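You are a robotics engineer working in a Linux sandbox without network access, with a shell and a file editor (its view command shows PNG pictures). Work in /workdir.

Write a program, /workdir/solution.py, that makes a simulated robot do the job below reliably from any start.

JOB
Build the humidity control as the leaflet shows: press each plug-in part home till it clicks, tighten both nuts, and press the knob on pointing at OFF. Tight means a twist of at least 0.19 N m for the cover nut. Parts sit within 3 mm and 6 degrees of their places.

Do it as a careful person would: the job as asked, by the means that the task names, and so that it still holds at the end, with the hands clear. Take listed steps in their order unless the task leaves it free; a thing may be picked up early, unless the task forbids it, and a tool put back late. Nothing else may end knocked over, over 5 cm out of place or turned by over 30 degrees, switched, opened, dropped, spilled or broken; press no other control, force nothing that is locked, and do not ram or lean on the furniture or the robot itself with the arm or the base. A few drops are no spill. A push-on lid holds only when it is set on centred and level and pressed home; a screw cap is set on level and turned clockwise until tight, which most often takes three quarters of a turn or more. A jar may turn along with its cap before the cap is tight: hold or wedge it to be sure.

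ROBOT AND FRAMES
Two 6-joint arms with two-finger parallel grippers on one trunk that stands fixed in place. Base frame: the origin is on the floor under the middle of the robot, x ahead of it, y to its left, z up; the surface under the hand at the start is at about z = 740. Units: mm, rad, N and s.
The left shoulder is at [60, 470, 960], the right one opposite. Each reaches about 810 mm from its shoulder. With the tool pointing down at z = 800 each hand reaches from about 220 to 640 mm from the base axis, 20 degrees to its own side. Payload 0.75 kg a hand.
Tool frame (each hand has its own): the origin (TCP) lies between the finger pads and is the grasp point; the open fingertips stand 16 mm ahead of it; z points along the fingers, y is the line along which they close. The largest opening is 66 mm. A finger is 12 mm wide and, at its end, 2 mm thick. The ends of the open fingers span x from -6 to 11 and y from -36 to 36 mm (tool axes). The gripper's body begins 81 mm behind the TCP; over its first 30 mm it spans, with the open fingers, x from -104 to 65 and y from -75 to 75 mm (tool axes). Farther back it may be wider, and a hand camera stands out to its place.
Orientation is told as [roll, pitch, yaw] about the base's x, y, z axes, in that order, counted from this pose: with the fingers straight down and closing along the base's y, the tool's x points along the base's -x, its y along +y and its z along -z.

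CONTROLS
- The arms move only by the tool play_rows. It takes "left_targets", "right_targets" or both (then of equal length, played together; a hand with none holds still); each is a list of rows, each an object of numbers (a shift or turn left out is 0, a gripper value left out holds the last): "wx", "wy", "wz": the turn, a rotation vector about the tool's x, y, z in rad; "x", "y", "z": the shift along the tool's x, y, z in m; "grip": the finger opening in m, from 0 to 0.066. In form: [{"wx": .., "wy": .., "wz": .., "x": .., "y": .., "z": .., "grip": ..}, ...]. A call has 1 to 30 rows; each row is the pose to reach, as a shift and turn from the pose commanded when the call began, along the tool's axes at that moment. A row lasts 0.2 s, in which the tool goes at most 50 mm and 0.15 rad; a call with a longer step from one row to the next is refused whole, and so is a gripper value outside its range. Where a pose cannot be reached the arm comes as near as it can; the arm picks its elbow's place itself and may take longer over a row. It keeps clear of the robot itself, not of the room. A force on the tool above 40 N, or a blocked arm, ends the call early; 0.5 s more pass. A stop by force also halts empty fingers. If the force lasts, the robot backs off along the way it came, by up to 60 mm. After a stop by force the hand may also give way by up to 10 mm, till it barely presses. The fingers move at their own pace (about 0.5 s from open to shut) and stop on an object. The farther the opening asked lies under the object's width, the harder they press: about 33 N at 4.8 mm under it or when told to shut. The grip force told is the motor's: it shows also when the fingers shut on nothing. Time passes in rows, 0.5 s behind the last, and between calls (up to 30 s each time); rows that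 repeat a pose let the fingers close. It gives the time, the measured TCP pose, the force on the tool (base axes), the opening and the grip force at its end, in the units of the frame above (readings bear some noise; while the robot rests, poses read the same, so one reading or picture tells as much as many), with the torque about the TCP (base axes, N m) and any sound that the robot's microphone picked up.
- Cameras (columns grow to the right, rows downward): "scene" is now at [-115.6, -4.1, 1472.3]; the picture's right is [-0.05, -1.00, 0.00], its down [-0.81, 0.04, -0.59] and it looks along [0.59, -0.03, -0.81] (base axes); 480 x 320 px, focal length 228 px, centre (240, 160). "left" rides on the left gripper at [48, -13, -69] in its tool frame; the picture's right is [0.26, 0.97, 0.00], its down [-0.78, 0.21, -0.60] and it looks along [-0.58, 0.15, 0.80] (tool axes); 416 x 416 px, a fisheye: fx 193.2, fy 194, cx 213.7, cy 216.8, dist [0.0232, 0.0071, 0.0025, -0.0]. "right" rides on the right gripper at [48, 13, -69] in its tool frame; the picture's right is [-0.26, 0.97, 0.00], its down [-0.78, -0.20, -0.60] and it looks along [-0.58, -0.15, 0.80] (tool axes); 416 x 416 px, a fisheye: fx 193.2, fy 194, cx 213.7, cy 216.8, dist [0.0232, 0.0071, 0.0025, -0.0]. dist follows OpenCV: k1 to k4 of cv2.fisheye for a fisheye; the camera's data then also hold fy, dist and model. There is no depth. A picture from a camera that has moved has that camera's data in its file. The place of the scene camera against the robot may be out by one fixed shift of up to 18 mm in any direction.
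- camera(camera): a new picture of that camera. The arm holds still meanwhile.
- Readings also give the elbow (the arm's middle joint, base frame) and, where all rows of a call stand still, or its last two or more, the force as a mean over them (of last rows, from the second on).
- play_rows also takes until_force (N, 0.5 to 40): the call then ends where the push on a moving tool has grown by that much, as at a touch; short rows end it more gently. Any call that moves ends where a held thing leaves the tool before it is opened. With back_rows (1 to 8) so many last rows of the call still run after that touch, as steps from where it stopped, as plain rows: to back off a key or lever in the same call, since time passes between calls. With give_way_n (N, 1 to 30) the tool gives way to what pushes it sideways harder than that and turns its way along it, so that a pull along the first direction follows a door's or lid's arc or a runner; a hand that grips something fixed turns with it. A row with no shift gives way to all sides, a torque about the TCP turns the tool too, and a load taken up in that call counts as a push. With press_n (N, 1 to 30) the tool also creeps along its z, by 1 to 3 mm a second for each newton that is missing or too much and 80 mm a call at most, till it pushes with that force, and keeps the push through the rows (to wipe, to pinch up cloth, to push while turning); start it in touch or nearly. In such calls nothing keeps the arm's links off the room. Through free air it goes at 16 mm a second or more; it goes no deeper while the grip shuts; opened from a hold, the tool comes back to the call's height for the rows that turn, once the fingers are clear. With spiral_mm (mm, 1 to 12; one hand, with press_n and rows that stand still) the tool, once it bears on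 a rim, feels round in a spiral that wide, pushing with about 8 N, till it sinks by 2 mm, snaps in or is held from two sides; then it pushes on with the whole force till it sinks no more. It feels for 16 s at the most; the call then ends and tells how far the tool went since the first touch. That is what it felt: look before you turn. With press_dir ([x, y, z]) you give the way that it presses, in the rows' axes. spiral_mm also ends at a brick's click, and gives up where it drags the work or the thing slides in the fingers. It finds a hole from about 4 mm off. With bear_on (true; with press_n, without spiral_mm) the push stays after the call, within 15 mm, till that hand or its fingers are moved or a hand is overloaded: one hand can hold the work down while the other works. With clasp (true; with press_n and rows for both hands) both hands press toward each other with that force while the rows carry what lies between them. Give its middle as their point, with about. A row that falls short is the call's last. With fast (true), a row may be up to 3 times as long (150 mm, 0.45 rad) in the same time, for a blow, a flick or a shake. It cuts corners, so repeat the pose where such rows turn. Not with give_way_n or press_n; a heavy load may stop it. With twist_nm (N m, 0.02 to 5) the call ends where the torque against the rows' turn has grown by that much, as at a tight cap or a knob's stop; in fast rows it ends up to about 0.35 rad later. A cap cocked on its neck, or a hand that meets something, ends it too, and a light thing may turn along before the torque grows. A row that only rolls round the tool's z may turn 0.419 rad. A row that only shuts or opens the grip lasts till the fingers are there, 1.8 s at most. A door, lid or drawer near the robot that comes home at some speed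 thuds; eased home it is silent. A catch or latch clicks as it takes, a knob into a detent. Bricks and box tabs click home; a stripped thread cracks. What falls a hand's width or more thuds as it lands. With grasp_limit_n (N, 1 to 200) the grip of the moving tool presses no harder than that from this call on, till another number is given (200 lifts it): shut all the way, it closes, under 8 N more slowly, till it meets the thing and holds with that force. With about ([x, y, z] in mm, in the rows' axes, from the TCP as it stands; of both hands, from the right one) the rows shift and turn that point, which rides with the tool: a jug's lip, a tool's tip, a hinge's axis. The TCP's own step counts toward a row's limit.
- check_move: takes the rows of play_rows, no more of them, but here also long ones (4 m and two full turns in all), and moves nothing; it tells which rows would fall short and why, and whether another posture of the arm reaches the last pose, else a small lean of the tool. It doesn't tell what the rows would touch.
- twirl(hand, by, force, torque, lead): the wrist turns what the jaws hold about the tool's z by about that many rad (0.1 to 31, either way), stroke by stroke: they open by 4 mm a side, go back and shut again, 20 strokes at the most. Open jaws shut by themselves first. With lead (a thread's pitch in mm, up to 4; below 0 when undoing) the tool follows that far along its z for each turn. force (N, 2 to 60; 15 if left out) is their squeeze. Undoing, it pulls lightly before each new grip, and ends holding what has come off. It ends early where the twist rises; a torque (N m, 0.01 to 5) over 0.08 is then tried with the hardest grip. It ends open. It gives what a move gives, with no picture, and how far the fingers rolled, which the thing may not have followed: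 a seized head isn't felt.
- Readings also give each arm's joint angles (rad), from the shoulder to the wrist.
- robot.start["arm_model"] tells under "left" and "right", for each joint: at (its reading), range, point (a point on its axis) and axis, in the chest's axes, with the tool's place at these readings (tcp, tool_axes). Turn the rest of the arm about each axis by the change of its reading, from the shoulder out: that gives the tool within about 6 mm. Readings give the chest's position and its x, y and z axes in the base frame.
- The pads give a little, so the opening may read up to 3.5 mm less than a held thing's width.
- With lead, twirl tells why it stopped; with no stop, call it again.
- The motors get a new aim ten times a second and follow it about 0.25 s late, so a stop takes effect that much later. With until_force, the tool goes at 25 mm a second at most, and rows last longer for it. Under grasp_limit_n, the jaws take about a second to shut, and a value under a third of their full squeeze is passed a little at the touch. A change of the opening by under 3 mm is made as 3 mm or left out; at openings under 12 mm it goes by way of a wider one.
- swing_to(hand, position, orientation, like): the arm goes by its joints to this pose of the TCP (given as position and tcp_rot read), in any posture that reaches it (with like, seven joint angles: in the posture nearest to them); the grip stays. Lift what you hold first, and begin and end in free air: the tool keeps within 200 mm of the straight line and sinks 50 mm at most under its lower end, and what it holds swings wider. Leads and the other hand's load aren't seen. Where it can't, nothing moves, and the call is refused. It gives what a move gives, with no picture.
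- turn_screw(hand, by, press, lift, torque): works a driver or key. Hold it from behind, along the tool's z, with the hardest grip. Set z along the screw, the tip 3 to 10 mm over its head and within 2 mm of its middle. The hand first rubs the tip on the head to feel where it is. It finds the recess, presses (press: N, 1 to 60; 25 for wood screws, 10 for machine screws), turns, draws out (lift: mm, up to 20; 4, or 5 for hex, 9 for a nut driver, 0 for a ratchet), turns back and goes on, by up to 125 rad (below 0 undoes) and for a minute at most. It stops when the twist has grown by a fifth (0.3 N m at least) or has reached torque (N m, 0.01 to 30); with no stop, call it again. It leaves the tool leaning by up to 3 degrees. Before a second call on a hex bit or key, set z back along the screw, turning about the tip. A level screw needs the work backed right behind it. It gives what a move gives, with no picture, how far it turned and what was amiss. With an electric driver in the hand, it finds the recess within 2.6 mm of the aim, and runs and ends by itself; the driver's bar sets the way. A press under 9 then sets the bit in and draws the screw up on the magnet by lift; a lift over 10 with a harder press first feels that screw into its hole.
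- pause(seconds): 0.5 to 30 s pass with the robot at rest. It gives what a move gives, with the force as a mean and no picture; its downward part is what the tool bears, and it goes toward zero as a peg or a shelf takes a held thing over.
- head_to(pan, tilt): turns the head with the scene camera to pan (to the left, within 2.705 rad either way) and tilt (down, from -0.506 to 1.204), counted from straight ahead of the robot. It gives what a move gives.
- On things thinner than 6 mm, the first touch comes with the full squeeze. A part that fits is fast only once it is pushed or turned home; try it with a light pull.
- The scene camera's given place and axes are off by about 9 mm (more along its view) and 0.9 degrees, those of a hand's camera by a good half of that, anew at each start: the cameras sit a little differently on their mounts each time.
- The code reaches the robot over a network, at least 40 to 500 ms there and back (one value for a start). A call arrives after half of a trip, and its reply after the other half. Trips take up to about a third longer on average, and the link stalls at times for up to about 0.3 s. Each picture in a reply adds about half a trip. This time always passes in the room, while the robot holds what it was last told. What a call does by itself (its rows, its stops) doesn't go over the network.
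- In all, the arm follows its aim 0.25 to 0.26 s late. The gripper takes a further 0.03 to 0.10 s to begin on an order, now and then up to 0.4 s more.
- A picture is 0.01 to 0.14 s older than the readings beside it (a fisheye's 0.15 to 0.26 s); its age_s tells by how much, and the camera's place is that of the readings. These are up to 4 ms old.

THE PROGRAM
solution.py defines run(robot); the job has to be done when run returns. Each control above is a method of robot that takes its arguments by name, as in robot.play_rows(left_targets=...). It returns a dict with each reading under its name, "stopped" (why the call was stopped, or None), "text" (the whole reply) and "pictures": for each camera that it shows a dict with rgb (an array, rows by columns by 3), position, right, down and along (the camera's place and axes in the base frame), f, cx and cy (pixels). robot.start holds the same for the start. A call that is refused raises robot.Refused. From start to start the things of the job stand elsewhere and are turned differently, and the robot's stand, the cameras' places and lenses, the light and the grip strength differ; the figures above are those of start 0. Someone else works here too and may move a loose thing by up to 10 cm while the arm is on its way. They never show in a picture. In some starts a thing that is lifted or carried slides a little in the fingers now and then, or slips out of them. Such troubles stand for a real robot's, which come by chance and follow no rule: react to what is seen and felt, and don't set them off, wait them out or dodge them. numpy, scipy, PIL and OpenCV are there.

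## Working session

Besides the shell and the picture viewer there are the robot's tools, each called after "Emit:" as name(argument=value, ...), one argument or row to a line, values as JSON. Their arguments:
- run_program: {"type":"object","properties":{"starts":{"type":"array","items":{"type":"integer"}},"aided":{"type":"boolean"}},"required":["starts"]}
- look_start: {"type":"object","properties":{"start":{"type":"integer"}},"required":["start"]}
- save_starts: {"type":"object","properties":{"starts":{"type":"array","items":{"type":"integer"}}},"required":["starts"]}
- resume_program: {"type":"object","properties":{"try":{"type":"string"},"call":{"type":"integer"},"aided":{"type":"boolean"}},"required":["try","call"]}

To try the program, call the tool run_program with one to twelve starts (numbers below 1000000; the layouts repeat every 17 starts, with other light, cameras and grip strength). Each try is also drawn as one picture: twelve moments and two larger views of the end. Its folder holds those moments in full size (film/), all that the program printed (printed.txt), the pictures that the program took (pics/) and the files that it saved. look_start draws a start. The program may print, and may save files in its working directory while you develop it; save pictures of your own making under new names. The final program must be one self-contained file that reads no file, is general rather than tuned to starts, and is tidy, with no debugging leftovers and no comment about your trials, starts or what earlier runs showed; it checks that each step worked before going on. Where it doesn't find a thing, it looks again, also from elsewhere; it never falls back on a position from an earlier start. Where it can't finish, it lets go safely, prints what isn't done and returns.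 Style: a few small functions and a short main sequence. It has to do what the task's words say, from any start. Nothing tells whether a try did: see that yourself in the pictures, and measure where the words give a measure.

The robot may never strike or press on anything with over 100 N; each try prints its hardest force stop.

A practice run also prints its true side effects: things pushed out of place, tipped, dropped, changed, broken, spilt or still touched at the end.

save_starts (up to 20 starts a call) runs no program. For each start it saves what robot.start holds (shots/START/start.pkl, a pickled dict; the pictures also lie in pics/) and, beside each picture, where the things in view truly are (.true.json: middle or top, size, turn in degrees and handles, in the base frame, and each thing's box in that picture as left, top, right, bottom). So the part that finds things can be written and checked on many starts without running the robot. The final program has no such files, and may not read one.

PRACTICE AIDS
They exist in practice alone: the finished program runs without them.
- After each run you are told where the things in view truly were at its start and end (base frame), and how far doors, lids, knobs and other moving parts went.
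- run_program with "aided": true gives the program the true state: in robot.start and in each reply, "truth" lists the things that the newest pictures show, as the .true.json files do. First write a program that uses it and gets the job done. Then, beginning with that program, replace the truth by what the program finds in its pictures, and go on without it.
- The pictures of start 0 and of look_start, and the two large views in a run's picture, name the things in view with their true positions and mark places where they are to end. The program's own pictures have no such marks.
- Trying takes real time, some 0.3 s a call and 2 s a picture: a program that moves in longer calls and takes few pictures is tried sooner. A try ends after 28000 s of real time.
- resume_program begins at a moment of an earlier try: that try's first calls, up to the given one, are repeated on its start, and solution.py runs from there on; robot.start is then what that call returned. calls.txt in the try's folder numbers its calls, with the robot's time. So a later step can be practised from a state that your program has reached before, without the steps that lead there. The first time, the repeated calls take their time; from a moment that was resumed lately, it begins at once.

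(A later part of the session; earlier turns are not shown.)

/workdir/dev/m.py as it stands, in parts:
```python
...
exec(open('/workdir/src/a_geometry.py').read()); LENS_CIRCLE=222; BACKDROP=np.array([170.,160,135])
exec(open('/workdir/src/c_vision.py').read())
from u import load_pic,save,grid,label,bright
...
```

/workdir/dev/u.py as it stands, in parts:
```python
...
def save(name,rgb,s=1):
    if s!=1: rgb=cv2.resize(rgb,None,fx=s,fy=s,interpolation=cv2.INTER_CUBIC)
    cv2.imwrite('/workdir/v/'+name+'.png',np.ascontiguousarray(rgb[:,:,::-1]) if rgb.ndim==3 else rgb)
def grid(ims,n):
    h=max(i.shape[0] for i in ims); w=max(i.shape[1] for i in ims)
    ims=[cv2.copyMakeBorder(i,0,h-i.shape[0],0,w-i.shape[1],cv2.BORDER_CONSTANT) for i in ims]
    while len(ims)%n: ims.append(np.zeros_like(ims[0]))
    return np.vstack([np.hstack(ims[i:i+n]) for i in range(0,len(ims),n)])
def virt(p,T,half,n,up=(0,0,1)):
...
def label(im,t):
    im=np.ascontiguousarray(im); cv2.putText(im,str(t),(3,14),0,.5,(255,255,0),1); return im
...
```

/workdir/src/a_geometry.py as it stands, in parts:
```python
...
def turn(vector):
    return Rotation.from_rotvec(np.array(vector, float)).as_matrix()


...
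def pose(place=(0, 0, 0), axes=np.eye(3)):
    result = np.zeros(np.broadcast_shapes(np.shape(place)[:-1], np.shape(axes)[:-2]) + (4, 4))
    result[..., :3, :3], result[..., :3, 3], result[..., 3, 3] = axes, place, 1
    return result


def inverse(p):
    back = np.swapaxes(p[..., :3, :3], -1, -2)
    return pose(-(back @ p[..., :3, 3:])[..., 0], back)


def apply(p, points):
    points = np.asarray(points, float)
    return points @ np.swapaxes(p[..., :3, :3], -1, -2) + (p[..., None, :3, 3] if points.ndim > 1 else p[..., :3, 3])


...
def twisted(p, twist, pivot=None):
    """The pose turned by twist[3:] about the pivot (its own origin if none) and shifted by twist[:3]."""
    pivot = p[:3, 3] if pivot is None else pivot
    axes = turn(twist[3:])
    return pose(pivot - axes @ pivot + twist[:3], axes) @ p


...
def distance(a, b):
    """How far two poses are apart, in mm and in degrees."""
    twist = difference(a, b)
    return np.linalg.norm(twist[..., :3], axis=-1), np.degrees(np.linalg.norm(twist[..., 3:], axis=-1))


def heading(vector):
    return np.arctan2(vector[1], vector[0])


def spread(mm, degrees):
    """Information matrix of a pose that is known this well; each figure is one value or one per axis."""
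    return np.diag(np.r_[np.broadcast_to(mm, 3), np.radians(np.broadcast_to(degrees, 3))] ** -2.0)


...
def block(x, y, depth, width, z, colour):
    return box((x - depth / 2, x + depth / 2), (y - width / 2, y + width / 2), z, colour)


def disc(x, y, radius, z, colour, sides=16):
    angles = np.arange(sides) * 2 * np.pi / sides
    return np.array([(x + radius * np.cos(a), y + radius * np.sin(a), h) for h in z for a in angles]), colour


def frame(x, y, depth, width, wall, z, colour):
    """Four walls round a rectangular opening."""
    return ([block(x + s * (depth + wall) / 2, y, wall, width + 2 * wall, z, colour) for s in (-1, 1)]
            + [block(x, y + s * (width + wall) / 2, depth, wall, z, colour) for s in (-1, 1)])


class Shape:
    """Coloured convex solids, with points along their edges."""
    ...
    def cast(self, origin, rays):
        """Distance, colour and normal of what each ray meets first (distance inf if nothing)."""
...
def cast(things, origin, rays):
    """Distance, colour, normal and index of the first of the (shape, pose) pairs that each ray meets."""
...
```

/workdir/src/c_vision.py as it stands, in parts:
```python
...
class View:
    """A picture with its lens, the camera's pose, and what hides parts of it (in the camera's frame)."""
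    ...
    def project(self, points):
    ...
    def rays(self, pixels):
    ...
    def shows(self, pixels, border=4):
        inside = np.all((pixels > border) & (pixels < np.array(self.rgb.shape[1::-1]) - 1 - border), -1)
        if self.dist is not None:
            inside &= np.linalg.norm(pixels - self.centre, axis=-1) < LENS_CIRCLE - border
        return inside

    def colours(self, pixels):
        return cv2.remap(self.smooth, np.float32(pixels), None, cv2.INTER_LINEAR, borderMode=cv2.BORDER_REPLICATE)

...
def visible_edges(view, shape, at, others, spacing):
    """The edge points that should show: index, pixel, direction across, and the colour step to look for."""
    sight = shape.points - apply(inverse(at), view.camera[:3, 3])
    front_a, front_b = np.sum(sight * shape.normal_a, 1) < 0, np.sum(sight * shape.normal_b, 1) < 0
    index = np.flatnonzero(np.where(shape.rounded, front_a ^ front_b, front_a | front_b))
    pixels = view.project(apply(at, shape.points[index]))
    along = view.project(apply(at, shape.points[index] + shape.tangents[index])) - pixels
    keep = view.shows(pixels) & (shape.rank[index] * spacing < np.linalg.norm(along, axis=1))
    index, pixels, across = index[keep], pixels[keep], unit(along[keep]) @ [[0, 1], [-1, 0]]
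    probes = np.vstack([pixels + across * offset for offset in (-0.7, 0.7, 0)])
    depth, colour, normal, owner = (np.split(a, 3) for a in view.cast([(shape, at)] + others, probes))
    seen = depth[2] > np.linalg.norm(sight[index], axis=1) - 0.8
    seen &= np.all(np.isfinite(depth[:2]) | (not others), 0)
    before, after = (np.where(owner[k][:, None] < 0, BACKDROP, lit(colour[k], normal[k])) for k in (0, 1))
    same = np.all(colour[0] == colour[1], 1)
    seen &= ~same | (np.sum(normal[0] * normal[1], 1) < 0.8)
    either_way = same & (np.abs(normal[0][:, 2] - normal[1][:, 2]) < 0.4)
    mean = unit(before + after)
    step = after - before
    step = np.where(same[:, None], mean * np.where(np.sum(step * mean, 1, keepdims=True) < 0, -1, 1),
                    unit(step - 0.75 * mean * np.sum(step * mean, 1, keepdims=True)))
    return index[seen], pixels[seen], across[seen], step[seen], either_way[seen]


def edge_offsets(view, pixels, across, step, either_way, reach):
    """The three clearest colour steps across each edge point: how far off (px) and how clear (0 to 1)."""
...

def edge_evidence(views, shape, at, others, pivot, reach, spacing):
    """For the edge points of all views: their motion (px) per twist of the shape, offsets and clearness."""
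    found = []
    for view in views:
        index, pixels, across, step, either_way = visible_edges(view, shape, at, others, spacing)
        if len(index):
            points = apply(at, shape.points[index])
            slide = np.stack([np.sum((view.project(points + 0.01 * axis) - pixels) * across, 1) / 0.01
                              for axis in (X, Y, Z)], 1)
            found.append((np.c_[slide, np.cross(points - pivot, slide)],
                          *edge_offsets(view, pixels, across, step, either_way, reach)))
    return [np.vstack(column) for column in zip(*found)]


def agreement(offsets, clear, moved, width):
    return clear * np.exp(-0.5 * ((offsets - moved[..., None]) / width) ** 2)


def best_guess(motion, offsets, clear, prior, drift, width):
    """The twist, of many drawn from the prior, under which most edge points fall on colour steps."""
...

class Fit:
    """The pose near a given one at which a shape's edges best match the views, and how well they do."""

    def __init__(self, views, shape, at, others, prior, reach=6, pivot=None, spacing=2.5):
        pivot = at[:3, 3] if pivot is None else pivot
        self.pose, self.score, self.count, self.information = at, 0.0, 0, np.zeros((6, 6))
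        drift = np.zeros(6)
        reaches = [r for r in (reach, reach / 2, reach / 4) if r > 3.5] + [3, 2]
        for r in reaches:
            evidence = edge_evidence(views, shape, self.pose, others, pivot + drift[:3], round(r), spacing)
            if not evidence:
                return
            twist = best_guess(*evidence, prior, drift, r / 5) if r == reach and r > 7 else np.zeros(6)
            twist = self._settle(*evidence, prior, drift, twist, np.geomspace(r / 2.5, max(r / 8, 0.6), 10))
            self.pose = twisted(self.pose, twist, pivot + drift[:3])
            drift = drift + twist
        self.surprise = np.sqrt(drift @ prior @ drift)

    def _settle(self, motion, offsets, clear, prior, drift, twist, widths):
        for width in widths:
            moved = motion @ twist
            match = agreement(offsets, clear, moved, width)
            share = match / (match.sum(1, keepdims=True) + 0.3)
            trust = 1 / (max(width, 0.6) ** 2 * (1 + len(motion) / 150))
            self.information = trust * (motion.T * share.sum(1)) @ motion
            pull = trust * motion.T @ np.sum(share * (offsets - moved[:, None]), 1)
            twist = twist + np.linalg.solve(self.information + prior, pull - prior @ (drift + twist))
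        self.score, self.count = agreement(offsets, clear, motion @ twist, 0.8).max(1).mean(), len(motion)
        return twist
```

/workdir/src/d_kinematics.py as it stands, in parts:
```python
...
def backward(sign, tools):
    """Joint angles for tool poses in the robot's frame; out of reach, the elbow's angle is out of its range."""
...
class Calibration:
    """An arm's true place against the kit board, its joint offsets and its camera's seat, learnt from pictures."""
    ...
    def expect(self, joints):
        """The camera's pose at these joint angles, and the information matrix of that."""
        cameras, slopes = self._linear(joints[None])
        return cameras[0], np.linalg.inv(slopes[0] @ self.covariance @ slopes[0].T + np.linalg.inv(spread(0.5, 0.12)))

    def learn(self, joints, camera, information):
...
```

View /workdir/v/a.png

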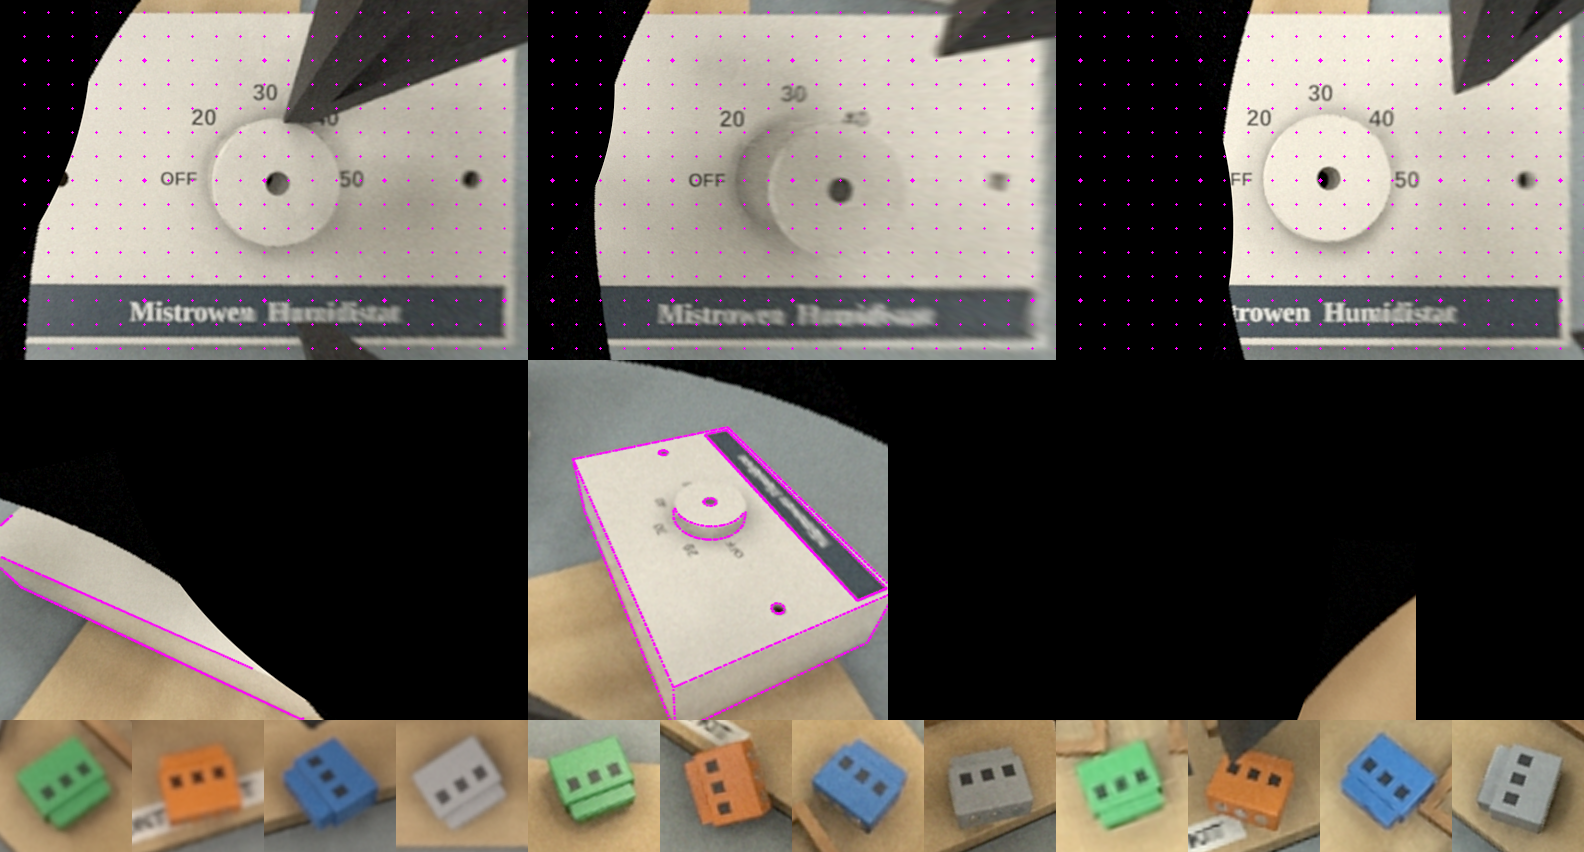

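```bash
cd /workdir; cat > src/b_models.py <<'E'


# ---------------------------------------------------------------- the kit and the gripper, as measured
# The working frame has its origin on top of the kit board's middle, x away from the robot and y to the left.
# Every part has its origin at the middle of its underside, and these same axes once it is fitted.

WOOD, POCKET, TABLE_GREY, BOARD_GREEN = (195, 160, 110), (160, 115, 75), (135, 148, 150), (40, 105, 65)
WHITE, BLACK, SLOT, NAVY, SLATE = (205, 200, 188), (35, 38, 40), (70, 70, 70), (50, 62, 80), (65, 75, 85)
STEEL, BRASS, YELLOW = (150, 150, 150), (200, 160, 60), (225, 185, 35)
RED, PURPLE, GREEN, ORANGE = (190, 45, 45), (135, 70, 170), (60, 160, 80), (220, 110, 40)
BLUE, GREY = (50, 105, 190), (140, 143, 150)
BACKDROP = np.array([170.0, 160.0, 135.0])
LENS_CIRCLE = 222

TABLE_TOP, BOARD_SIZE, LEAFLET_FROM = -12, (320, 760), 215
CASE_PLACE, STAND_PLACE, PCB_LEVEL, COVER_LEVEL = (45, 0, 0), (70, 255, 8), 8, 6
STUDS, STUD_TOP, SOCKET_RIM, COVER_TOP, KNOB_LEVEL = (86, -86), 71, 8, 52, 62
FOOT, FINGERTIP, PAD_MIDDLE = 6, 15, 3.7

FUSE, SENSOR, RELAY, PLUG = (9, 22, 24), (14, 26, 32), (28, 22, 35), (13, 28, 26)
PLUG_INS = [("red fuse", FUSE, RED, (-2, 30)), ("purple fuse", FUSE, PURPLE, (-2, 60)),
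            ("sensor", SENSOR, WHITE, (-4, -48)),
            ("first relay", RELAY, YELLOW, (36, -5)), ("second relay", RELAY, YELLOW, (36, -52)),
            ("green plug", PLUG, GREEN, (-43, 60)), ("orange plug", PLUG, ORANGE, (-43, 20)),
            ("blue plug", PLUG, BLUE, (-43, -20)), ("grey plug", PLUG, GREY, (-43, -60))]
POCKETS = [(325, RELAY), (265, RELAY), (195, FUSE), (145, FUSE), (80, SENSOR),
           (-80, PLUG), (-140, PLUG), (-200, PLUG), (-260, PLUG)]


def kit_shape():
    solids = [block(0, 0, *BOARD_SIZE, (TABLE_TOP, 0), WOOD), block(-148.8, 0, 12.5, 120, (0, 0.1), WHITE)]
    for y, (depth, width, _) in POCKETS:
        solids += frame(-95, y, depth - 2.3, width - 2.3, 5.2, (0, 6), POCKET)
    for side in (-1, 1):
        solids.append(block(CASE_PLACE[0], side * 106.3, 39.5, 11.8, (0, 5.5), NAVY))
        solids += [block(CASE_PLACE[0] + end * 71.4, side * 74.5, 11.8, 27.5, (0, 5.5), NAVY) for end in (-1, 1)]
    return Shape(solids)


def case_shape():
    solids = [block(0, 0, 129, 199, (0, 4), WHITE)] + frame(0, 0, 123.5, 193, 3.5, (0, 17.3), WHITE)
    for y in STUDS:
        solids += [disc(0, y, 4.2, (4, 54), BRASS), disc(0, y, 3.1, (54, STUD_TOP), BRASS)]
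    return Shape(solids + [disc(x, y, 5, (4, PCB_LEVEL), WHITE) for x in (-48, 48) for y in (-80, 0, 80)])


def pcb_shape():
    solids = [block(0, 0, 120, 190, (0, 2), BOARD_GREEN), block(37, 52, 29, 35, (2, 28), NAVY),
              disc(0, 0, 11, (2, 19.5), STEEL), disc(0, 0, 3, (19.5, 72), STEEL)]
    for _, size, colour, (x, y) in PLUG_INS:
        solids += frame(x, y, size[0] - 3.5, size[1] - 3.5, 2.4, (2, SOCKET_RIM), BLACK if size == RELAY else colour)
    solids += [disc(0, y, 4.8, (2, 2.05), SLOT) for y in STUDS]
    return Shape(solids + [disc(x, y, 4, (2, 12), BLACK) for x, y in ((-24, 84), (32, -83.5), (45, -83.5))])


def plug_in_shape(size, colour):
    depth, width, height = size
    foot_colour = {FUSE: STEEL, RELAY: BLACK}.get(size, colour)
    foot = np.vstack([block(0, 0, depth - 4 - 2 * cut, width - 4 - 2 * cut, (1 - cut, FOOT), colour)[0] for cut in (0, 1)])
    solids = [block(0, 0, depth - 0.35, width - 0.35, (FOOT + 0.2, height - 0.15), colour), (foot, foot_colour)]
    if size == PLUG:
        solids += [block(0, y, depth - 0.3, 4.5, (10.3, 14.8), SLOT) for y in (-8, 0, 8)]
    if size == SENSOR:
        solids += [block(0, y, depth - 0.3, 1.6, (18, height - 0.1), SLOT) for y in (-8, -4, 0, 4, 8)]
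    return Shape(solids, 0.5)


def cover_shape():
    top = (COVER_TOP, COVER_TOP + 0.05)
    return Shape([block(0, 0, 138, 208, (0, COVER_TOP), WHITE), disc(0, 0, 24.3, (COVER_TOP, 63.2), WHITE, 24),
                  disc(0, 0, 4.1, (63, 63.25), BLACK, 12), block(-55, 0, 22, 200, top, NAVY)]
                 + [disc(0, y, 3.6, top, BLACK, 12) for y in STUDS])


def nut_shape():
    return Shape([disc(0, 0, 12.35, (3, 12.7), BRASS, 24), disc(0, 0, 7.3, (0, 3), BRASS),
                  disc(0, 0, 3.2, (-0.05, 12.75), BLACK, 12)], 0.5)


def knob_shape():
    return Shape([disc(0, 0, 15.6, (0, 19.8), SLATE, 24), box((-1.4, 1.4), (3, 15.2), (19.8, 19.9), WHITE)], 0.5)


def finger_solids(opening):
    """The wedges, and the knuckles behind them, in the tool's frame."""
    tip = [(x, y, FINGERTIP) for x in (-1.3, 8.7) for y in (0, 1.3)]
    wedge = np.array(tip + [(18.2, 5, -35), (18.4, 23.2, -35), (-26, 7, -55), (-26, 23, -55)])
    roll = disc(15.4, -48.5, 9.7, (5.3, 29.7), BLACK)[0][:, [0, 2, 1]]
    foot = box((-22, 16.2), (5.9, 29), (-85, -52), BLACK)[0]
    return [[((points + Y * opening / 2) * (1, side, 1), BLACK) for points in group for side in (-1, 1)]
            for group in ([wedge], [roll, foot])]


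def palm_solids(camera):
    """The rail, the motor, the wrist and the two camera housings, in the tool's frame."""
    return [box((-32, 22), (-76, 76), (-108, -81), BLACK), disc(0, 0, 48, (-225, -108), BLACK),
            box((-106, -30), (-24, 24), (-145, -92), BLACK), box((20, 67), camera[1] + np.array([-18, 18]), (-104, -62), BLACK)]


TABLE = Shape([block(100, 0, 1000, 1600, (-40, TABLE_TOP), TABLE_GREY)], 500)
KIT = kit_shape()
E
python - <<'E'
s=open('/workdir/src/c_vision.py').read()
old=s[s.index('def edge_evidence'):s.index('def agreement')]
new='''def edge_evidence(views, group, others, pivot, reach, spacing):
    """For the edge points of all views: their motion (px) per twist of the group, offsets and clearness."""
    found = []
    for view, (shape, at) in itertools.product(views, group):
        rest = others + [member for member in group if member[1] is not at]
        index, pixels, across, step, either_way = visible_edges(view, shape, at, rest, spacing)
        if len(index):
            points = apply(at, shape.points[index])
            slide = np.stack([np.sum((view.project(points + 0.01 * axis) - pixels) * across, 1) / 0.01
                              for axis in (X, Y, Z)], 1)
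            found.append((np.c_[slide, np.cross(points - pivot, slide)],
                          *edge_offsets(view, pixels, across, step, either_way, reach)))
    return [np.vstack(column) for column in zip(*found)]


'''
s=s.replace(old,new)
old=s[s.index('class Fit:'):s.index('    def _settle')]
new='''class Fit:
    """The small motion that best lays the edges of a group of (shape, pose) pairs on the views, and how well."""

    def __init__(self, views, group, others, prior, reach, pivot, spacing=2.5):
        self.motion, self.score, self.count, self.information = np.eye(4), 0.0, 0, np.zeros((6, 6))
        drift = np.zeros(6)
        for r in [r for r in (reach, reach / 2, reach / 4, reach / 8) if r > 3.5] + [3, 2]:
            moved = [(shape, self.motion @ at) for shape, at in group]
            evidence = edge_evidence(views, moved, others, pivot + drift[:3], round(r), spacing)
            if not evidence:
                break
            twist = best_guess(*evidence, prior, drift, r / 5) if r == reach and r > 7 else np.zeros(6)
            twist = self._settle(*evidence, prior, drift, twist, np.geomspace(r / 2.5, max(r / 8, 0.6), 10))
            self.motion = twisted(self.motion, twist, pivot + drift[:3])
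            drift = drift + twist
        self.pose = self.motion @ group[0][1]

'''
s=s.replace(old,new)
s=s.replace('''    keep = view.shows(pixels) & (shape.rank[index] * spacing < np.linalg.norm(along, axis=1))
''','''    keep = view.shows(pixels) & (shape.rank[index] * spacing < np.linalg.norm(along, axis=1))
''')
s+='''

def locate(view, group, others, prior, reach, tries=1):
    """Set the view's camera to where the group's edges say it is."""
    expected, fits = view.camera, []
    draws = np.random.default_rng(1).multivariate_normal(np.zeros(6), np.linalg.inv(prior), tries)
    for draw in draws * (np.arange(tries) > 0)[:, None]:
        view.camera = twisted(expected, draw)
        fit = Fit([view], group, others, prior, reach, view.camera[:3, 3])
        fits.append((fit, inverse(fit.motion) @ view.camera))
        if fit.score > 0.6:
            break
    fit, camera = max(fits, key=lambda pair: pair[0].score)
    view.camera = camera if fit.score > 0.45 else expected
    return fit
'''
open('/workdir/src/c_vision.py','w').write(s)
E
cd dev; cat > n.py <<'E'
"final-style code plus dev helpers"
import glob,pickle,json,time
for f in sorted(glob.glob('/workdir/src/[a-y]_*.py')): exec(compile(open(f).read(),f,'exec'))
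from u import load_pic,save,grid,label,bright
import u
np.set_printoptions(precision=2,suppress=True,linewidth=170)
def truth(st):
    T={}
    for c in['scene','left','right']:
        for t in json.load(open(f'/workdir/shots/{st%17}/pics/000_{c}.true.json'))['things']:
            if not any(t['centre']==o['centre'] for o in T.get(t['name'],[])): T.setdefault(t['name'],[]).append(t)
    return T
def kit_of(st): return np.array([*truth(st)['control kit board'][0]['centre'][:2],752])
def as_pic(v):
    return dict(rgb=v.rgb.astype(np.uint8),position=v.camera[:3,3],right=v.camera[:3,0],down=v.camera[:3,1],along=v.camera[:3,2],f=v.focal[0],fy=v.focal[1],cx=v.centre[0],cy=v.centre[1],dist=v.dist,model='fisheye' if v.dist is not None else None)
def draw(view,things,s=2,others=[],sp=3):
    im=np.ascontiguousarray(cv2.resize(view.rgb,None,fx=s,fy=s,interpolation=cv2.INTER_CUBIC).clip(0,255).astype(np.uint8))
    for sh,at in things:
        i,px,ac,st,ew=visible_edges(view,sh,at,[t for t in things+others if t[1] is not at],sp)
        for p in px: cv2.circle(im,tuple(np.round(((p+.5)*s-.5)*8).astype(int)),6,(255,0,255),-1,cv2.LINE_AA,3)
    return im
def overlay(v,things,c,half,n=260):
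    w=View(u.virt(as_pic(v),c,half,n)); im=np.ascontiguousarray(w.rgb.clip(0,255).astype(np.uint8))
    for s,at in things:
        i,px,ac,st,ew=visible_edges(v,s,at,[],1.2)
        for p in w.project(apply(at,s.points[i])): cv2.circle(im,tuple(np.round(np.clip(p,-99,999)*8).astype(int)),5,(255,0,255),-1,cv2.LINE_AA,3)
    return im
STARTS=list(range(17))+[17,20,34,1000]
E
cat > t22.py <<'E'
from n import *
def find_kit(picture):
    view=View(picture); step=5
    x,y=np.meshgrid(np.arange(200,900,step),np.arange(-750,750,step),indexing='ij')
    rgb=view.colours(view.project(np.stack([x,y,np.full(x.shape,752)],-1)))
    warmth=(rgb[...,0]-rgb[...,2])/(rgb.max(-1)+10)
    wood=np.clip((warmth-0.18)*10,-1,1)*(rgb.max(-1)>70)
    best=[]
    for yaw in np.radians(np.arange(-12,13,2)):
        u_,v_=np.meshgrid(np.arange(-230,231,step),np.arange(-440,441,step),indexing='ij')
        out=np.maximum(np.abs(u_*np.cos(yaw)+v_*np.sin(yaw))-160,np.abs(v_*np.cos(yaw)-u_*np.sin(yaw))-380)
        sc=cv2.filter2D(wood,-1,np.float32(-np.sign(out)*(np.abs(out)<25)),borderType=cv2.BORDER_CONSTANT)
        i=np.unravel_index(sc.argmax(),sc.shape); best.append((sc[i],x[i],y[i],yaw))
    _,a,b,yaw=max(best); return pose((a,b,752),turn(Z*yaw))
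CASE,PCB=case_shape(),pcb_shape(); out={}
for st in STARTS:
    d=pickle.load(open(f'../shots/{st}/start.pkl','rb')); kit=find_kit(d['pictures']['scene']); print(st,kit[:3,3]-kit_of(st),np.degrees(heading(kit[:3,0])).round(),end=' ')
    for side,sg in(('left',-1),('right',1)):
        v=View(d['pictures'][side]); tool=pose(d[side+'_position'],Rotation.from_euler('xyz',d[side+'_tcp_rot']).as_matrix()@np.diag([-1.,1,-1]))
        c=Calibration(sg,inverse(kit),inverse(tool)@v.camera); w,k=finger_solids(d[side+'_opening'])
        v.camera=c.mount; v.riders=[(Shape(k,50),inverse(c.mount))]; f=locate(v,[(Shape(w),np.eye(4))],[],spread(4,.4),24,6); c.learn(np.full(6,np.nan),v.camera,f.information)
        q=backward(sg,tool); v.camera,prior=c.expect(q); v.riders=[(Shape(w+k,50),inverse(c.mount))]; t=time.time(); c0=v.camera
        g=locate(v,[(KIT,np.eye(4)),(CASE,pose(CASE_PLACE)),(PCB,pose(STAND_PLACE))],[(TABLE,np.eye(4))],prior,32,12); out[st,side]=v
        print(side[0],round(f.score,2),c.values[12:15].round(1),round(g.score,2),g.count,np.round(distance(v.camera,c0)),round(time.time()-t,1),end=' | ')
    print()
pickle.dump(out,open('S.pkl','wb'))
E
time python t22.py
```

```text
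0 [25. 30.  0.] -2.0 l 0.56 [ 5.4  0.8 -7.2] 0.66 1542 [52.  2.] 0.2 | r 0.6 [-0.6 -0.4 -3.4] 0.71 831 [45.  5.] 0.2 | 
1 [ -5. -10.   0.] 2.0 l 0.59 [ 7.4 -2.2 -8.4] 0.71 1498 [25.  4.] 0.3 | r 0.71 [2.5 5.1 2.5] 0.75 1400 [16.  8.] 0.3 | 
2 [5. 5. 0.] -2.0 l 0.61 [ 4.3  3.  -1. ] 0.62 1564 [15.  2.] 0.2 | r 0.7 [-4.7 -8.3  7. ] 0.77 851 [16.  5.] 0.2 | 
3 [-10.  15.   0.] 2.0 l 0.72 [ 0.6 -1.8  6.7] 0.64 1412 [18.  4.] 0.2 | r 0.61 [ 0.7 -0.4 -5.1] 0.61 974 [15.  5.] 0.6 | 
4 [10. 15.  0.] 2.0 l 0.58 [ 0.2 -2.5 -1. ] 0.7 1735 [9. 8.] 0.2 | r 0.64 [3.9 4.9 1.8] 0.55 594 [25.  9.] 2.1 | 
5 [ 5. 20.  0.] 2.0 l 0.6 [ 0.1 -0.4  0.5] 0.6 1190 [10.  7.] 0.2 | r 0.67 [ 2.5 -2.   9.5] 0.72 1247 [18.  2.] 0.2 | 
6 [-20.   5.   0.] -2.0 l 0.66 [-4.8 -6.9 -2.7] 0.67 1612 [16.  5.] 0.2 | r 0.62 [ 4.2 -4.7 -6.1] 0.7 1082 [28.  3.] 0.2 | 
7 [10. -5.  0.] -2.0 l 0.66 [-4.9  4.5 -3.4] 0.69 1650 [13.  3.] 0.3 | r 0.62 [-0.7  1.6 -0.8] 0.73 1012 [6. 2.] 0.2 | 
8 [10. 10.  0.] 2.0 l 0.61 [-0.2 -4.4 -2.9] 0.67 1500 [12.  2.] 0.2 | r 0.58 [ 6.  -3.9 -9. ] 0.65 697 [23.  5.] 0.1 | 
9 [15. 10.  0.] -2.0 l 0.68 [4.2 2.8 5.8] 0.74 1568 [24.  3.] 0.2 | r 0.55 [ 6.7 -0.4 -9.7] 0.66 941 [20.  5.] 0.2 | 
10 [30. 30.  0.] 2.0 l 0.63 [-7.2  6.1 -0.4] 0.67 1663 [37.  5.] 0.2 | r 0.51 [ 1.4  0.5 -9.4] 0.67 1265 [42.  2.] 0.2 | 
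11 [ 0. 35.  0.] 2.0 l 0.61 [ 0.   1.3 -0.8] 0.7 1309 [23.  9.] 0.2 | r 0.66 [-0.2 -4.   1.7] 0.74 1015 [28.  3.] 0.2 | 
12 [-30.   0.   0.] 2.0 l 0.69 [-1.4 -3.4  7.8] 0.71 1709 [28.  4.] 0.2 | r 0.54 [-1.   2.9 -7.9] 0.66 1074 [22.  4.] 0.2 | 
13 [25. 40.  0.] -2.0 l 0.57 [ 4.  -3.8 -9.4] 0.62 1454 [55.  6.] 0.8 | r 0.71 [-2.7 -1.3  8.8] 0.6 1087 [51.  4.] 0.2 | 
14 [ 5. -5.  0.] 2.0 l 0.57 [ 5.3 -0.4 -8.9] 0.72 1254 [18.  3.] 0.2 | r 0.69 [-4.6 -0.9 10.4] 0.74 1110 [19.  1.] 0.2 | 
15 [0. 0. 0.] 2.0 l 0.67 [-6.6  1.6  4.5] 0.74 1617 [3. 4.] 0.2 | r 0.6 [ 4.  -1.4 -3.5] 0.76 1392 [7. 6.] 0.2 | 
16 [ 5. -5.  0.] 2.0 l 0.64 [-6.9  4.7  8.4] 0.74 1633 [10.  5.] 0.2 | r 0.58 [-3.5 -0.2 -4.1] 0.7 1013 [9. 5.] 0.2 | 
17 [-10.   0.   0.] -2.0 l 0.72 [ 1.6 -0.4  3.6] 0.76 1770 [8. 2.] 0.2 | r 0.63 [2.7 0.7 0.7] 0.66 1243 [17.  5.] 0.2 | 
20 [25. 20.  0.] -2.0 l 0.64 [-3.1 -0.6 -1.1] 0.67 1406 [39.  7.] 0.2 | r 0.7 [-0.9  3.5  6.6] 0.61 1359 [38.  8.] 1.2 | 
34 [30. 25.  0.] 2.0 l 0.64 [ 0.6 -3.1  0.6] 0.69 1667 [39.  3.] 0.2 | r 0.56 [ 4.6  4.3 -8.2] 0.63 1128 [41.  7.] 0.2 | 
1000 [0. 0. 0.] -2.0 l 0.49 [ 5.6  0.5 -4.5] 0.64 1190 [10.  5.] 0.2 | r 0.68 [4.7 5.8 6.2] 0.57 1037 [9. 4.] 2.4 | 
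real	0m21.562s
user	0m35.618s
sys	0m0.375s
```

```bash
cd /workdir/dev; cat > t23.py <<'E'
from n import *
S=pickle.load(open('S.pkl','rb')); CASE,PCB=case_shape(),pcb_shape()
th=[(KIT,np.eye(4)),(CASE,pose(CASE_PLACE)),(PCB,pose(STAND_PLACE)),(TABLE,np.eye(4))]
px=np.stack(np.meshgrid(np.arange(0,416,2),np.arange(0,416,2)),-1).reshape(-1,2).astype(float); ims=[]
for (st,side),v in S.items():
    t=time.time(); d,c,n,o=v.cast(th,px); P=v.camera[:3,3]+v.rays(px)*np.where(np.isfinite(d),d,1e4)[:,None]; ok=v.shows(px)&(n[:,2]>.9)&(np.abs(P[:,0])<220)&(np.abs(P[:,1])<450)
    rgb=v.rgb[::2,::2].reshape(-1,3); out=[]
    for a in(WOOD,TABLE_GREY,WHITE,BOARD_GREEN):
        m=ok&np.all(c==a,1); out.append(str(np.median(rgb[m],0)/a if m.sum()>20 else '-'))
    if side=='left': print(st,side[0],*out,round(time.time()-t,2))
    ims.append(label(v.rgb[:260].astype(np.uint8),f'{st}'))
save('a',grid([cv2.resize(i,None,fx=.64,fy=.64,interpolation=cv2.INTER_AREA) for i in ims],6))
E
time python t23.py
```

```text
0 l [0.72 0.74 0.75] [0.8  0.78 0.77] [0.77 0.77 0.75] [0.85 0.63 0.66] 0.11
1 l [0.85 0.86 0.87] [0.95 0.9  0.87] [0.94 0.92 0.88] [1.1  0.78 0.82] 0.08
2 l [0.81 0.86 0.93] [0.92 0.92 0.94] [0.87 0.86 0.88] [1.05 0.76 0.86] 0.08
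3 l [0.83 0.87 0.95] [0.9  0.91 0.93] [0.94 0.95 0.98] [1.02 0.74 0.86] 0.08
4 l [0.81 0.79 0.78] [0.86 0.8  0.75] [0.82 0.77 0.72] [0.93 0.63 0.63] 0.08
5 l [0.79 0.8  0.85] [0.85 0.83 0.83] [0.93 0.93 0.93] [1.05 0.7  0.78] 0.07
6 l [0.93 0.96 1.  ] [0.99 0.95 0.93] [0.98 0.97 0.95] [1.   0.7  0.75] 0.09
7 l [0.85 0.84 0.8 ] [0.93 0.86 0.79] [0.97 0.93 0.85] [1.02 0.7  0.69] 0.09
8 l [0.97 0.97 0.94] [1.07 1.   0.92] [1.08 1.05 0.96] [1.27 0.88 0.88] 0.08
9 l [0.86 0.9  0.94] [0.93 0.93 0.91] [0.92 0.93 0.91] [1.02 0.77 0.83] 0.09
10 l [0.76 0.82 0.85] [0.84 0.86 0.86] [0.86 0.9  0.88] [0.88 0.66 0.71] 0.08
11 l [0.79 0.81 0.84] [0.87 0.85 0.84] [0.93 0.94 0.92] [1.   0.72 0.78] 0.07
12 l [0.88 0.9  0.89] [0.99 0.95 0.89] [0.91 0.89 0.84] [1.05 0.73 0.75] 0.08
13 l [0.75 0.78 0.82] [0.81 0.8  0.79] [0.8 0.8 0.8] [0.97 0.7  0.77] 0.07
14 l [0.82 0.84 0.85] [0.89 0.86 0.83] [0.96 0.95 0.93] [1.02 0.74 0.78] 0.07
15 l [1.01 0.99 0.96] [1.14 1.05 0.97] [1.11 1.05 0.97] [1.3  0.89 0.88] 0.08
16 l [0.8  0.78 0.73] [0.9  0.84 0.75] [0.78 0.73 0.65] [0.95 0.64 0.6 ] 0.07
17 l [0.98 1.01 1.07] [1.1  1.06 1.05] [0.98 0.98 0.97] [1.12 0.8  0.88] 0.07
20 l [0.76 0.72 0.71] [0.82 0.75 0.71] [0.86 0.8  0.76] [0.93 0.61 0.63] 0.07
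34 l [0.78 0.84 0.87] [0.86 0.89 0.87] [0.83 0.87 0.86] [0.95 0.71 0.78] 0.07
1000 l [0.81 0.86 0.9 ] [0.86 0.88 0.87] [0.9  0.94 0.92] [1.02 0.77 0.85] 0.08
real	0m3.795s
user	0m6.984s
sys	0m0.298s
```

View /workdir/v/a.png

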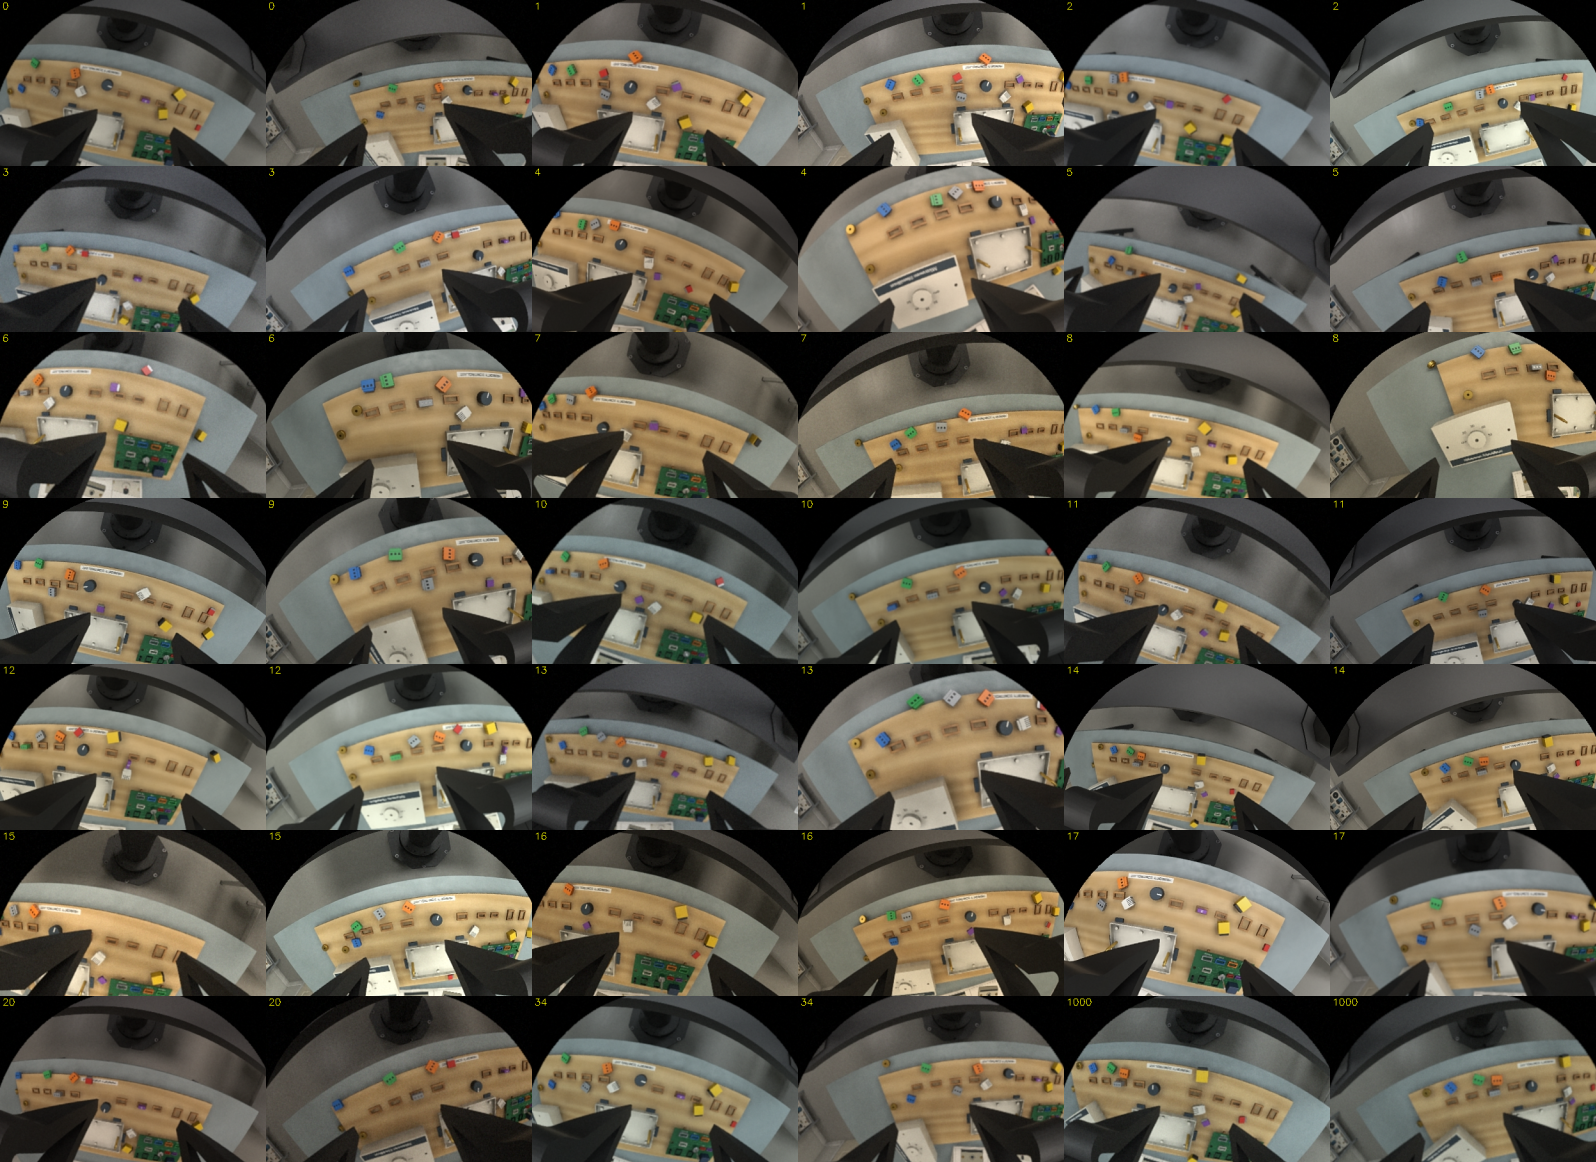

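```bash
cd /workdir/dev; cat > t24.py <<'E'
from n import *
W=pickle.load(open('W7.pkl','rb')); CASE,PCB=case_shape(),pcb_shape()
th=[(KIT,np.eye(4)),(CASE,pose(CASE_PLACE)),(PCB,pose(STAND_PLACE)),(TABLE,np.eye(4))]
SH={'plug-in relay':plug_in_shape(RELAY,YELLOW),'red fuse':plug_in_shape(FUSE,RED),'purple fuse':plug_in_shape(FUSE,PURPLE),'humidity sensor':plug_in_shape(SENSOR,WHITE),'cover nut':nut_shape(),'control knob':knob_shape(),'control cover':cover_shape()}
for n,c in zip(['green','orange','blue','grey'],[GREEN,ORANGE,BLUE,GREY]): SH[n+' terminal plug']=plug_in_shape(PLUG,c)
px=np.stack(np.meshgrid(np.arange(416),np.arange(416)),-1).reshape(-1,2).astype(float); S={}; poses={}
for st in W:
    T=truth(st); things=[]
    for n,s in SH.items():
        for t in T.get(n,[]):
            c=np.array(t['centre'])-kit_of(st); mid=(s.corners.min(0)+s.corners.max(0))/2
            vs=[v for v in W[st] if v.shows(v.project(c[None]),20)[0] and v.cast([],v.project(c[None]))[3][0]<0]
            vs=sorted(vs,key=lambda v:np.linalg.norm(v.camera[:3,3]-c))[:5]; best=[]
            for r in [X*np.radians(t['tilt']),Y*np.radians(t['tilt'])]:
                for a in range(0,360,90 if n!='control knob' else 20):
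                    R=turn(Z*np.radians(t['yaw']+a))@turn(r); f=Fit(vs,[(s,pose(c-R@mid,R))],th,spread(1,4),4,c); best.append((f.score,a,f.pose))
            b=max(best,key=lambda b:b[0])
            if b[0]>.55: things.append((s,b[2])); poses.setdefault((st,n),[]).append(b[2])
            else: print('miss',st,n,b[0])
    for v in W[st][::2]:
        d,c,n,o=v.cast(th+things,px); P=v.camera[:3,3]+v.rays(px)*np.where(np.isfinite(d),d,1e4)[:,None]
        key=(c@[1,7,31]+np.round(n*3)@[1000,10000,100000]).reshape(416,416).astype(np.float32); flat=(cv2.dilate(key,np.ones((3,3)))==cv2.erode(key,np.ones((3,3)))).ravel()
        ok=v.shows(px)&flat&(np.abs(P[:,0])<200)&(np.abs(P[:,1])<450)&(d<300); rgb=v.smooth.reshape(-1,3)
        m=ok&np.all(c==WOOD,1)&(n[:,2]>.9)
        if m.sum()<2000: continue
        g=np.median(rgb[m],0)/(190,160,113)
        for oi in np.unique(o[ok]):
          for a in np.unique(c[ok&(o==oi)],axis=0):
            for top in(1,0):
                m=ok&(o==oi)&np.all(c==a,1)&((n[:,2]>.9) if top else (n[:,2]<.3))
                if m.sum()>12 and oi<len(th+things): S.setdefault((tuple(a),oi>=4,top),[]).append(np.median(rgb[m],0)/g)
names={tuple(map(float,v)):k for k,v in list(globals().items()) if k.isupper() and isinstance(v,tuple) and len(v)==3}
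for k in sorted(S,key=lambda k:(names[k[0]],k[1],-k[2])):
    a=np.array(S[k]); o=a[np.argsort(a.sum(1))]; n=len(o); print(names[k[0]],'part' if k[1] else '','top' if k[2] else 'side',n,*[o[int(n*f):int(n*(f+.1))+1].mean(0).round().astype(int) for f in(0,.2,.45,.7,.9)])
pickle.dump(poses,open('poses7.pkl','wb'))
E
time python t24.py
```

```text
miss 15 plug-in relay 0.502864943864571
BLACK  top 20 [42 44 41] [45 48 45] [51 54 51] [58 61 56] [88 90 87]
BLACK  side 14 [ 7 17  9] [ 7 20 10] [ 9 19 11] [12 23 15] [16 26 18]
BLACK part top 60 [37 24  5] [56 51 39] [59 55 46] [79 73 61] [113 106  94]
BLACK part side 19 [32 26 16] [37 29 18] [37 31 22] [44 36 26] [54 44 31]
BLUE  top 1 [ 54  85 114] [ 54  85 114] [ 54  85 114] [ 54  85 114] [ 54  85 114]
BLUE  side 8 [12 36 52] [17 42 58] [27 63 98] [ 30  70 109] [ 36  74 115]
BLUE part top 36 [ 55 103 168] [ 62 115 186] [ 85 129 191] [ 96 139 200] [117 154 210]
BLUE part side 19 [35 47 60] [38 51 70] [44 59 79] [64 67 75] [ 52  71 100]
BOARD_GREEN  top 56 [38 78 50] [43 88 56] [45 94 60] [ 51 101  67] [ 68 110  79]
BRASS  top 12 [129 105  57] [138 112  56] [151 124  68] [168 138  71] [205 168  93]
BRASS  side 9 [122  95  39] [124  95  43] [135 100  39] [160 122  55] [161 129  60]
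BRASS part top 47 [110  87  38] [132 105  48] [163 132  64] [225 189  99] [261 247 150]
BRASS part side 8 [81 66 28] [101  68  17] [108  73  21] [116  80  25] [119  81  23]
GREEN  top 2 [ 73 139  85] [ 73 139  85] [ 90 157 103] [106 175 121] [106 175 121]
GREEN  side 9 [20 47 21] [22 65 29] [24 78 39] [38 96 51] [ 42 109  58]
GREEN part top 30 [ 69 155  87] [ 87 172 103] [ 91 181 109] [119 185 130] [148 210 154]
GREEN part side 16 [35 51 22] [38 64 29] [53 82 43] [61 89 45] [67 97 52]
GREY  top 2 [133 139 134] [133 139 134] [133 139 136] [134 140 138] [134 140 138]
GREY  side 9 [54 58 56] [61 69 64] [79 83 85] [84 95 89] [88 99 90]
GREY part top 41 [141 144 146] [163 166 167] [173 176 177] [186 189 190] [205 206 205]
GREY part side 24 [65 57 43] [68 60 49] [84 79 69] [98 92 82] [113 109 102]
NAVY  top 107 [51 57 62] [59 67 73] [61 70 81] [69 78 83] [77 86 96]
NAVY  side 38 [17 23 24] [22 33 40] [31 39 41] [36 43 46] [55 54 48]
NAVY part top 41 [54 62 65] [59 67 71] [68 76 81] [79 85 87] [150 145 131]
ORANGE  top 1 [183 120  73] [183 120  73] [183 120  73] [183 120  73] [183 120  73]
ORANGE  side 9 [61 32 10] [75 47 14] [121  67  23] [137  77  27] [149  85  27]
ORANGE part top 31 [221 126  51] [243 143  67] [256 149  74] [253 160  99] [269 168 104]
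ORANGE part side 22 [87 42 12] [105  53  22] [115  62  28] [138  72  27] [162 101  59]
POCKET  top 123 [145 107  69] [160 119  79] [164 124  85] [172 135  97] [184 145 106]
POCKET  side 52 [50 30 10] [61 39 16] [76 50 22] [79 55 27] [87 60 30]
PURPLE  side 7 [51 37 63] [57 40 73] [58 47 77] [62 44 80] [65 46 86]
PURPLE part top 40 [124  80 150] [136  86 161] [142  95 170] [153 106 182] [164 122 189]
PURPLE part side 21 [53 29 45] [66 39 59] [70 40 64] [77 45 74] [89 54 93]
RED  side 6 [70 17  9] [91 30 21] [92 33 23] [103  33  23] [104  37  27]
RED part top 21 [188  57  50] [205  63  54] [208  68  60] [226  71  60] [211 102  96]
RED part side 11 [91 27 15] [93 35 23] [112  37  25] [128  45  31] [121  54  40]
SLATE part top 50 [58 66 71] [66 75 82] [72 81 88] [86 94 99] [104 110 114]
SLATE part side 41 [35 32 26] [38 35 28] [41 38 32] [43 42 39] [60 55 47]
SLOT  top 26 [23 31 14] [46 43 29] [56 50 35] [66 59 41] [89 79 56]
SLOT part top 22 [50 44 41] [44 52 62] [68 77 84] [91 82 83] [ 99 106  91]
STEEL  top 28 [103 102  94] [123 122 114] [130 129 124] [141 141 134] [204 204 202]
STEEL  side 27 [18 48 28] [21 51 30] [31 62 37] [37 67 43] [43 73 48]
STEEL part top 16 [116 111 109] [132 127 124] [148 141 138] [243 241 243] [287 289 299]
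TABLE_GREY  top 127 [107 114 111] [130 138 137] [142 151 150] [150 160 158] [164 174 173]
WHITE  top 133 [177 172 159] [202 196 183] [211 206 193] [223 218 205] [245 239 223]
WHITE  side 91 [82 76 59] [111 102  85] [133 124 108] [142 134 119] [162 153 134]
WHITE part top 100 [183 177 161] [209 203 188] [232 227 213] [246 241 229] [265 262 250]
WHITE part side 81 [94 82 64] [127 117 100] [162 150 128] [176 165 143] [191 181 159]
WOOD  top 142 [190 160 113] [190 160 113] [190 160 113] [190 160 113] [190 160 113]
WOOD  side 16 [73 63 44] [83 71 48] [95 81 58] [105  91  69] [111  97  76]
YELLOW part top 49 [210 175  52] [226 188  53] [235 200  56] [245 209  77] [255 218 107]
YELLOW part side 49 [94 71 18] [110  83  17] [122  95  32] [147 113  26] [157 126  44]
real	1m37.465s
user	2m36.348s
sys	0m3.361s
```

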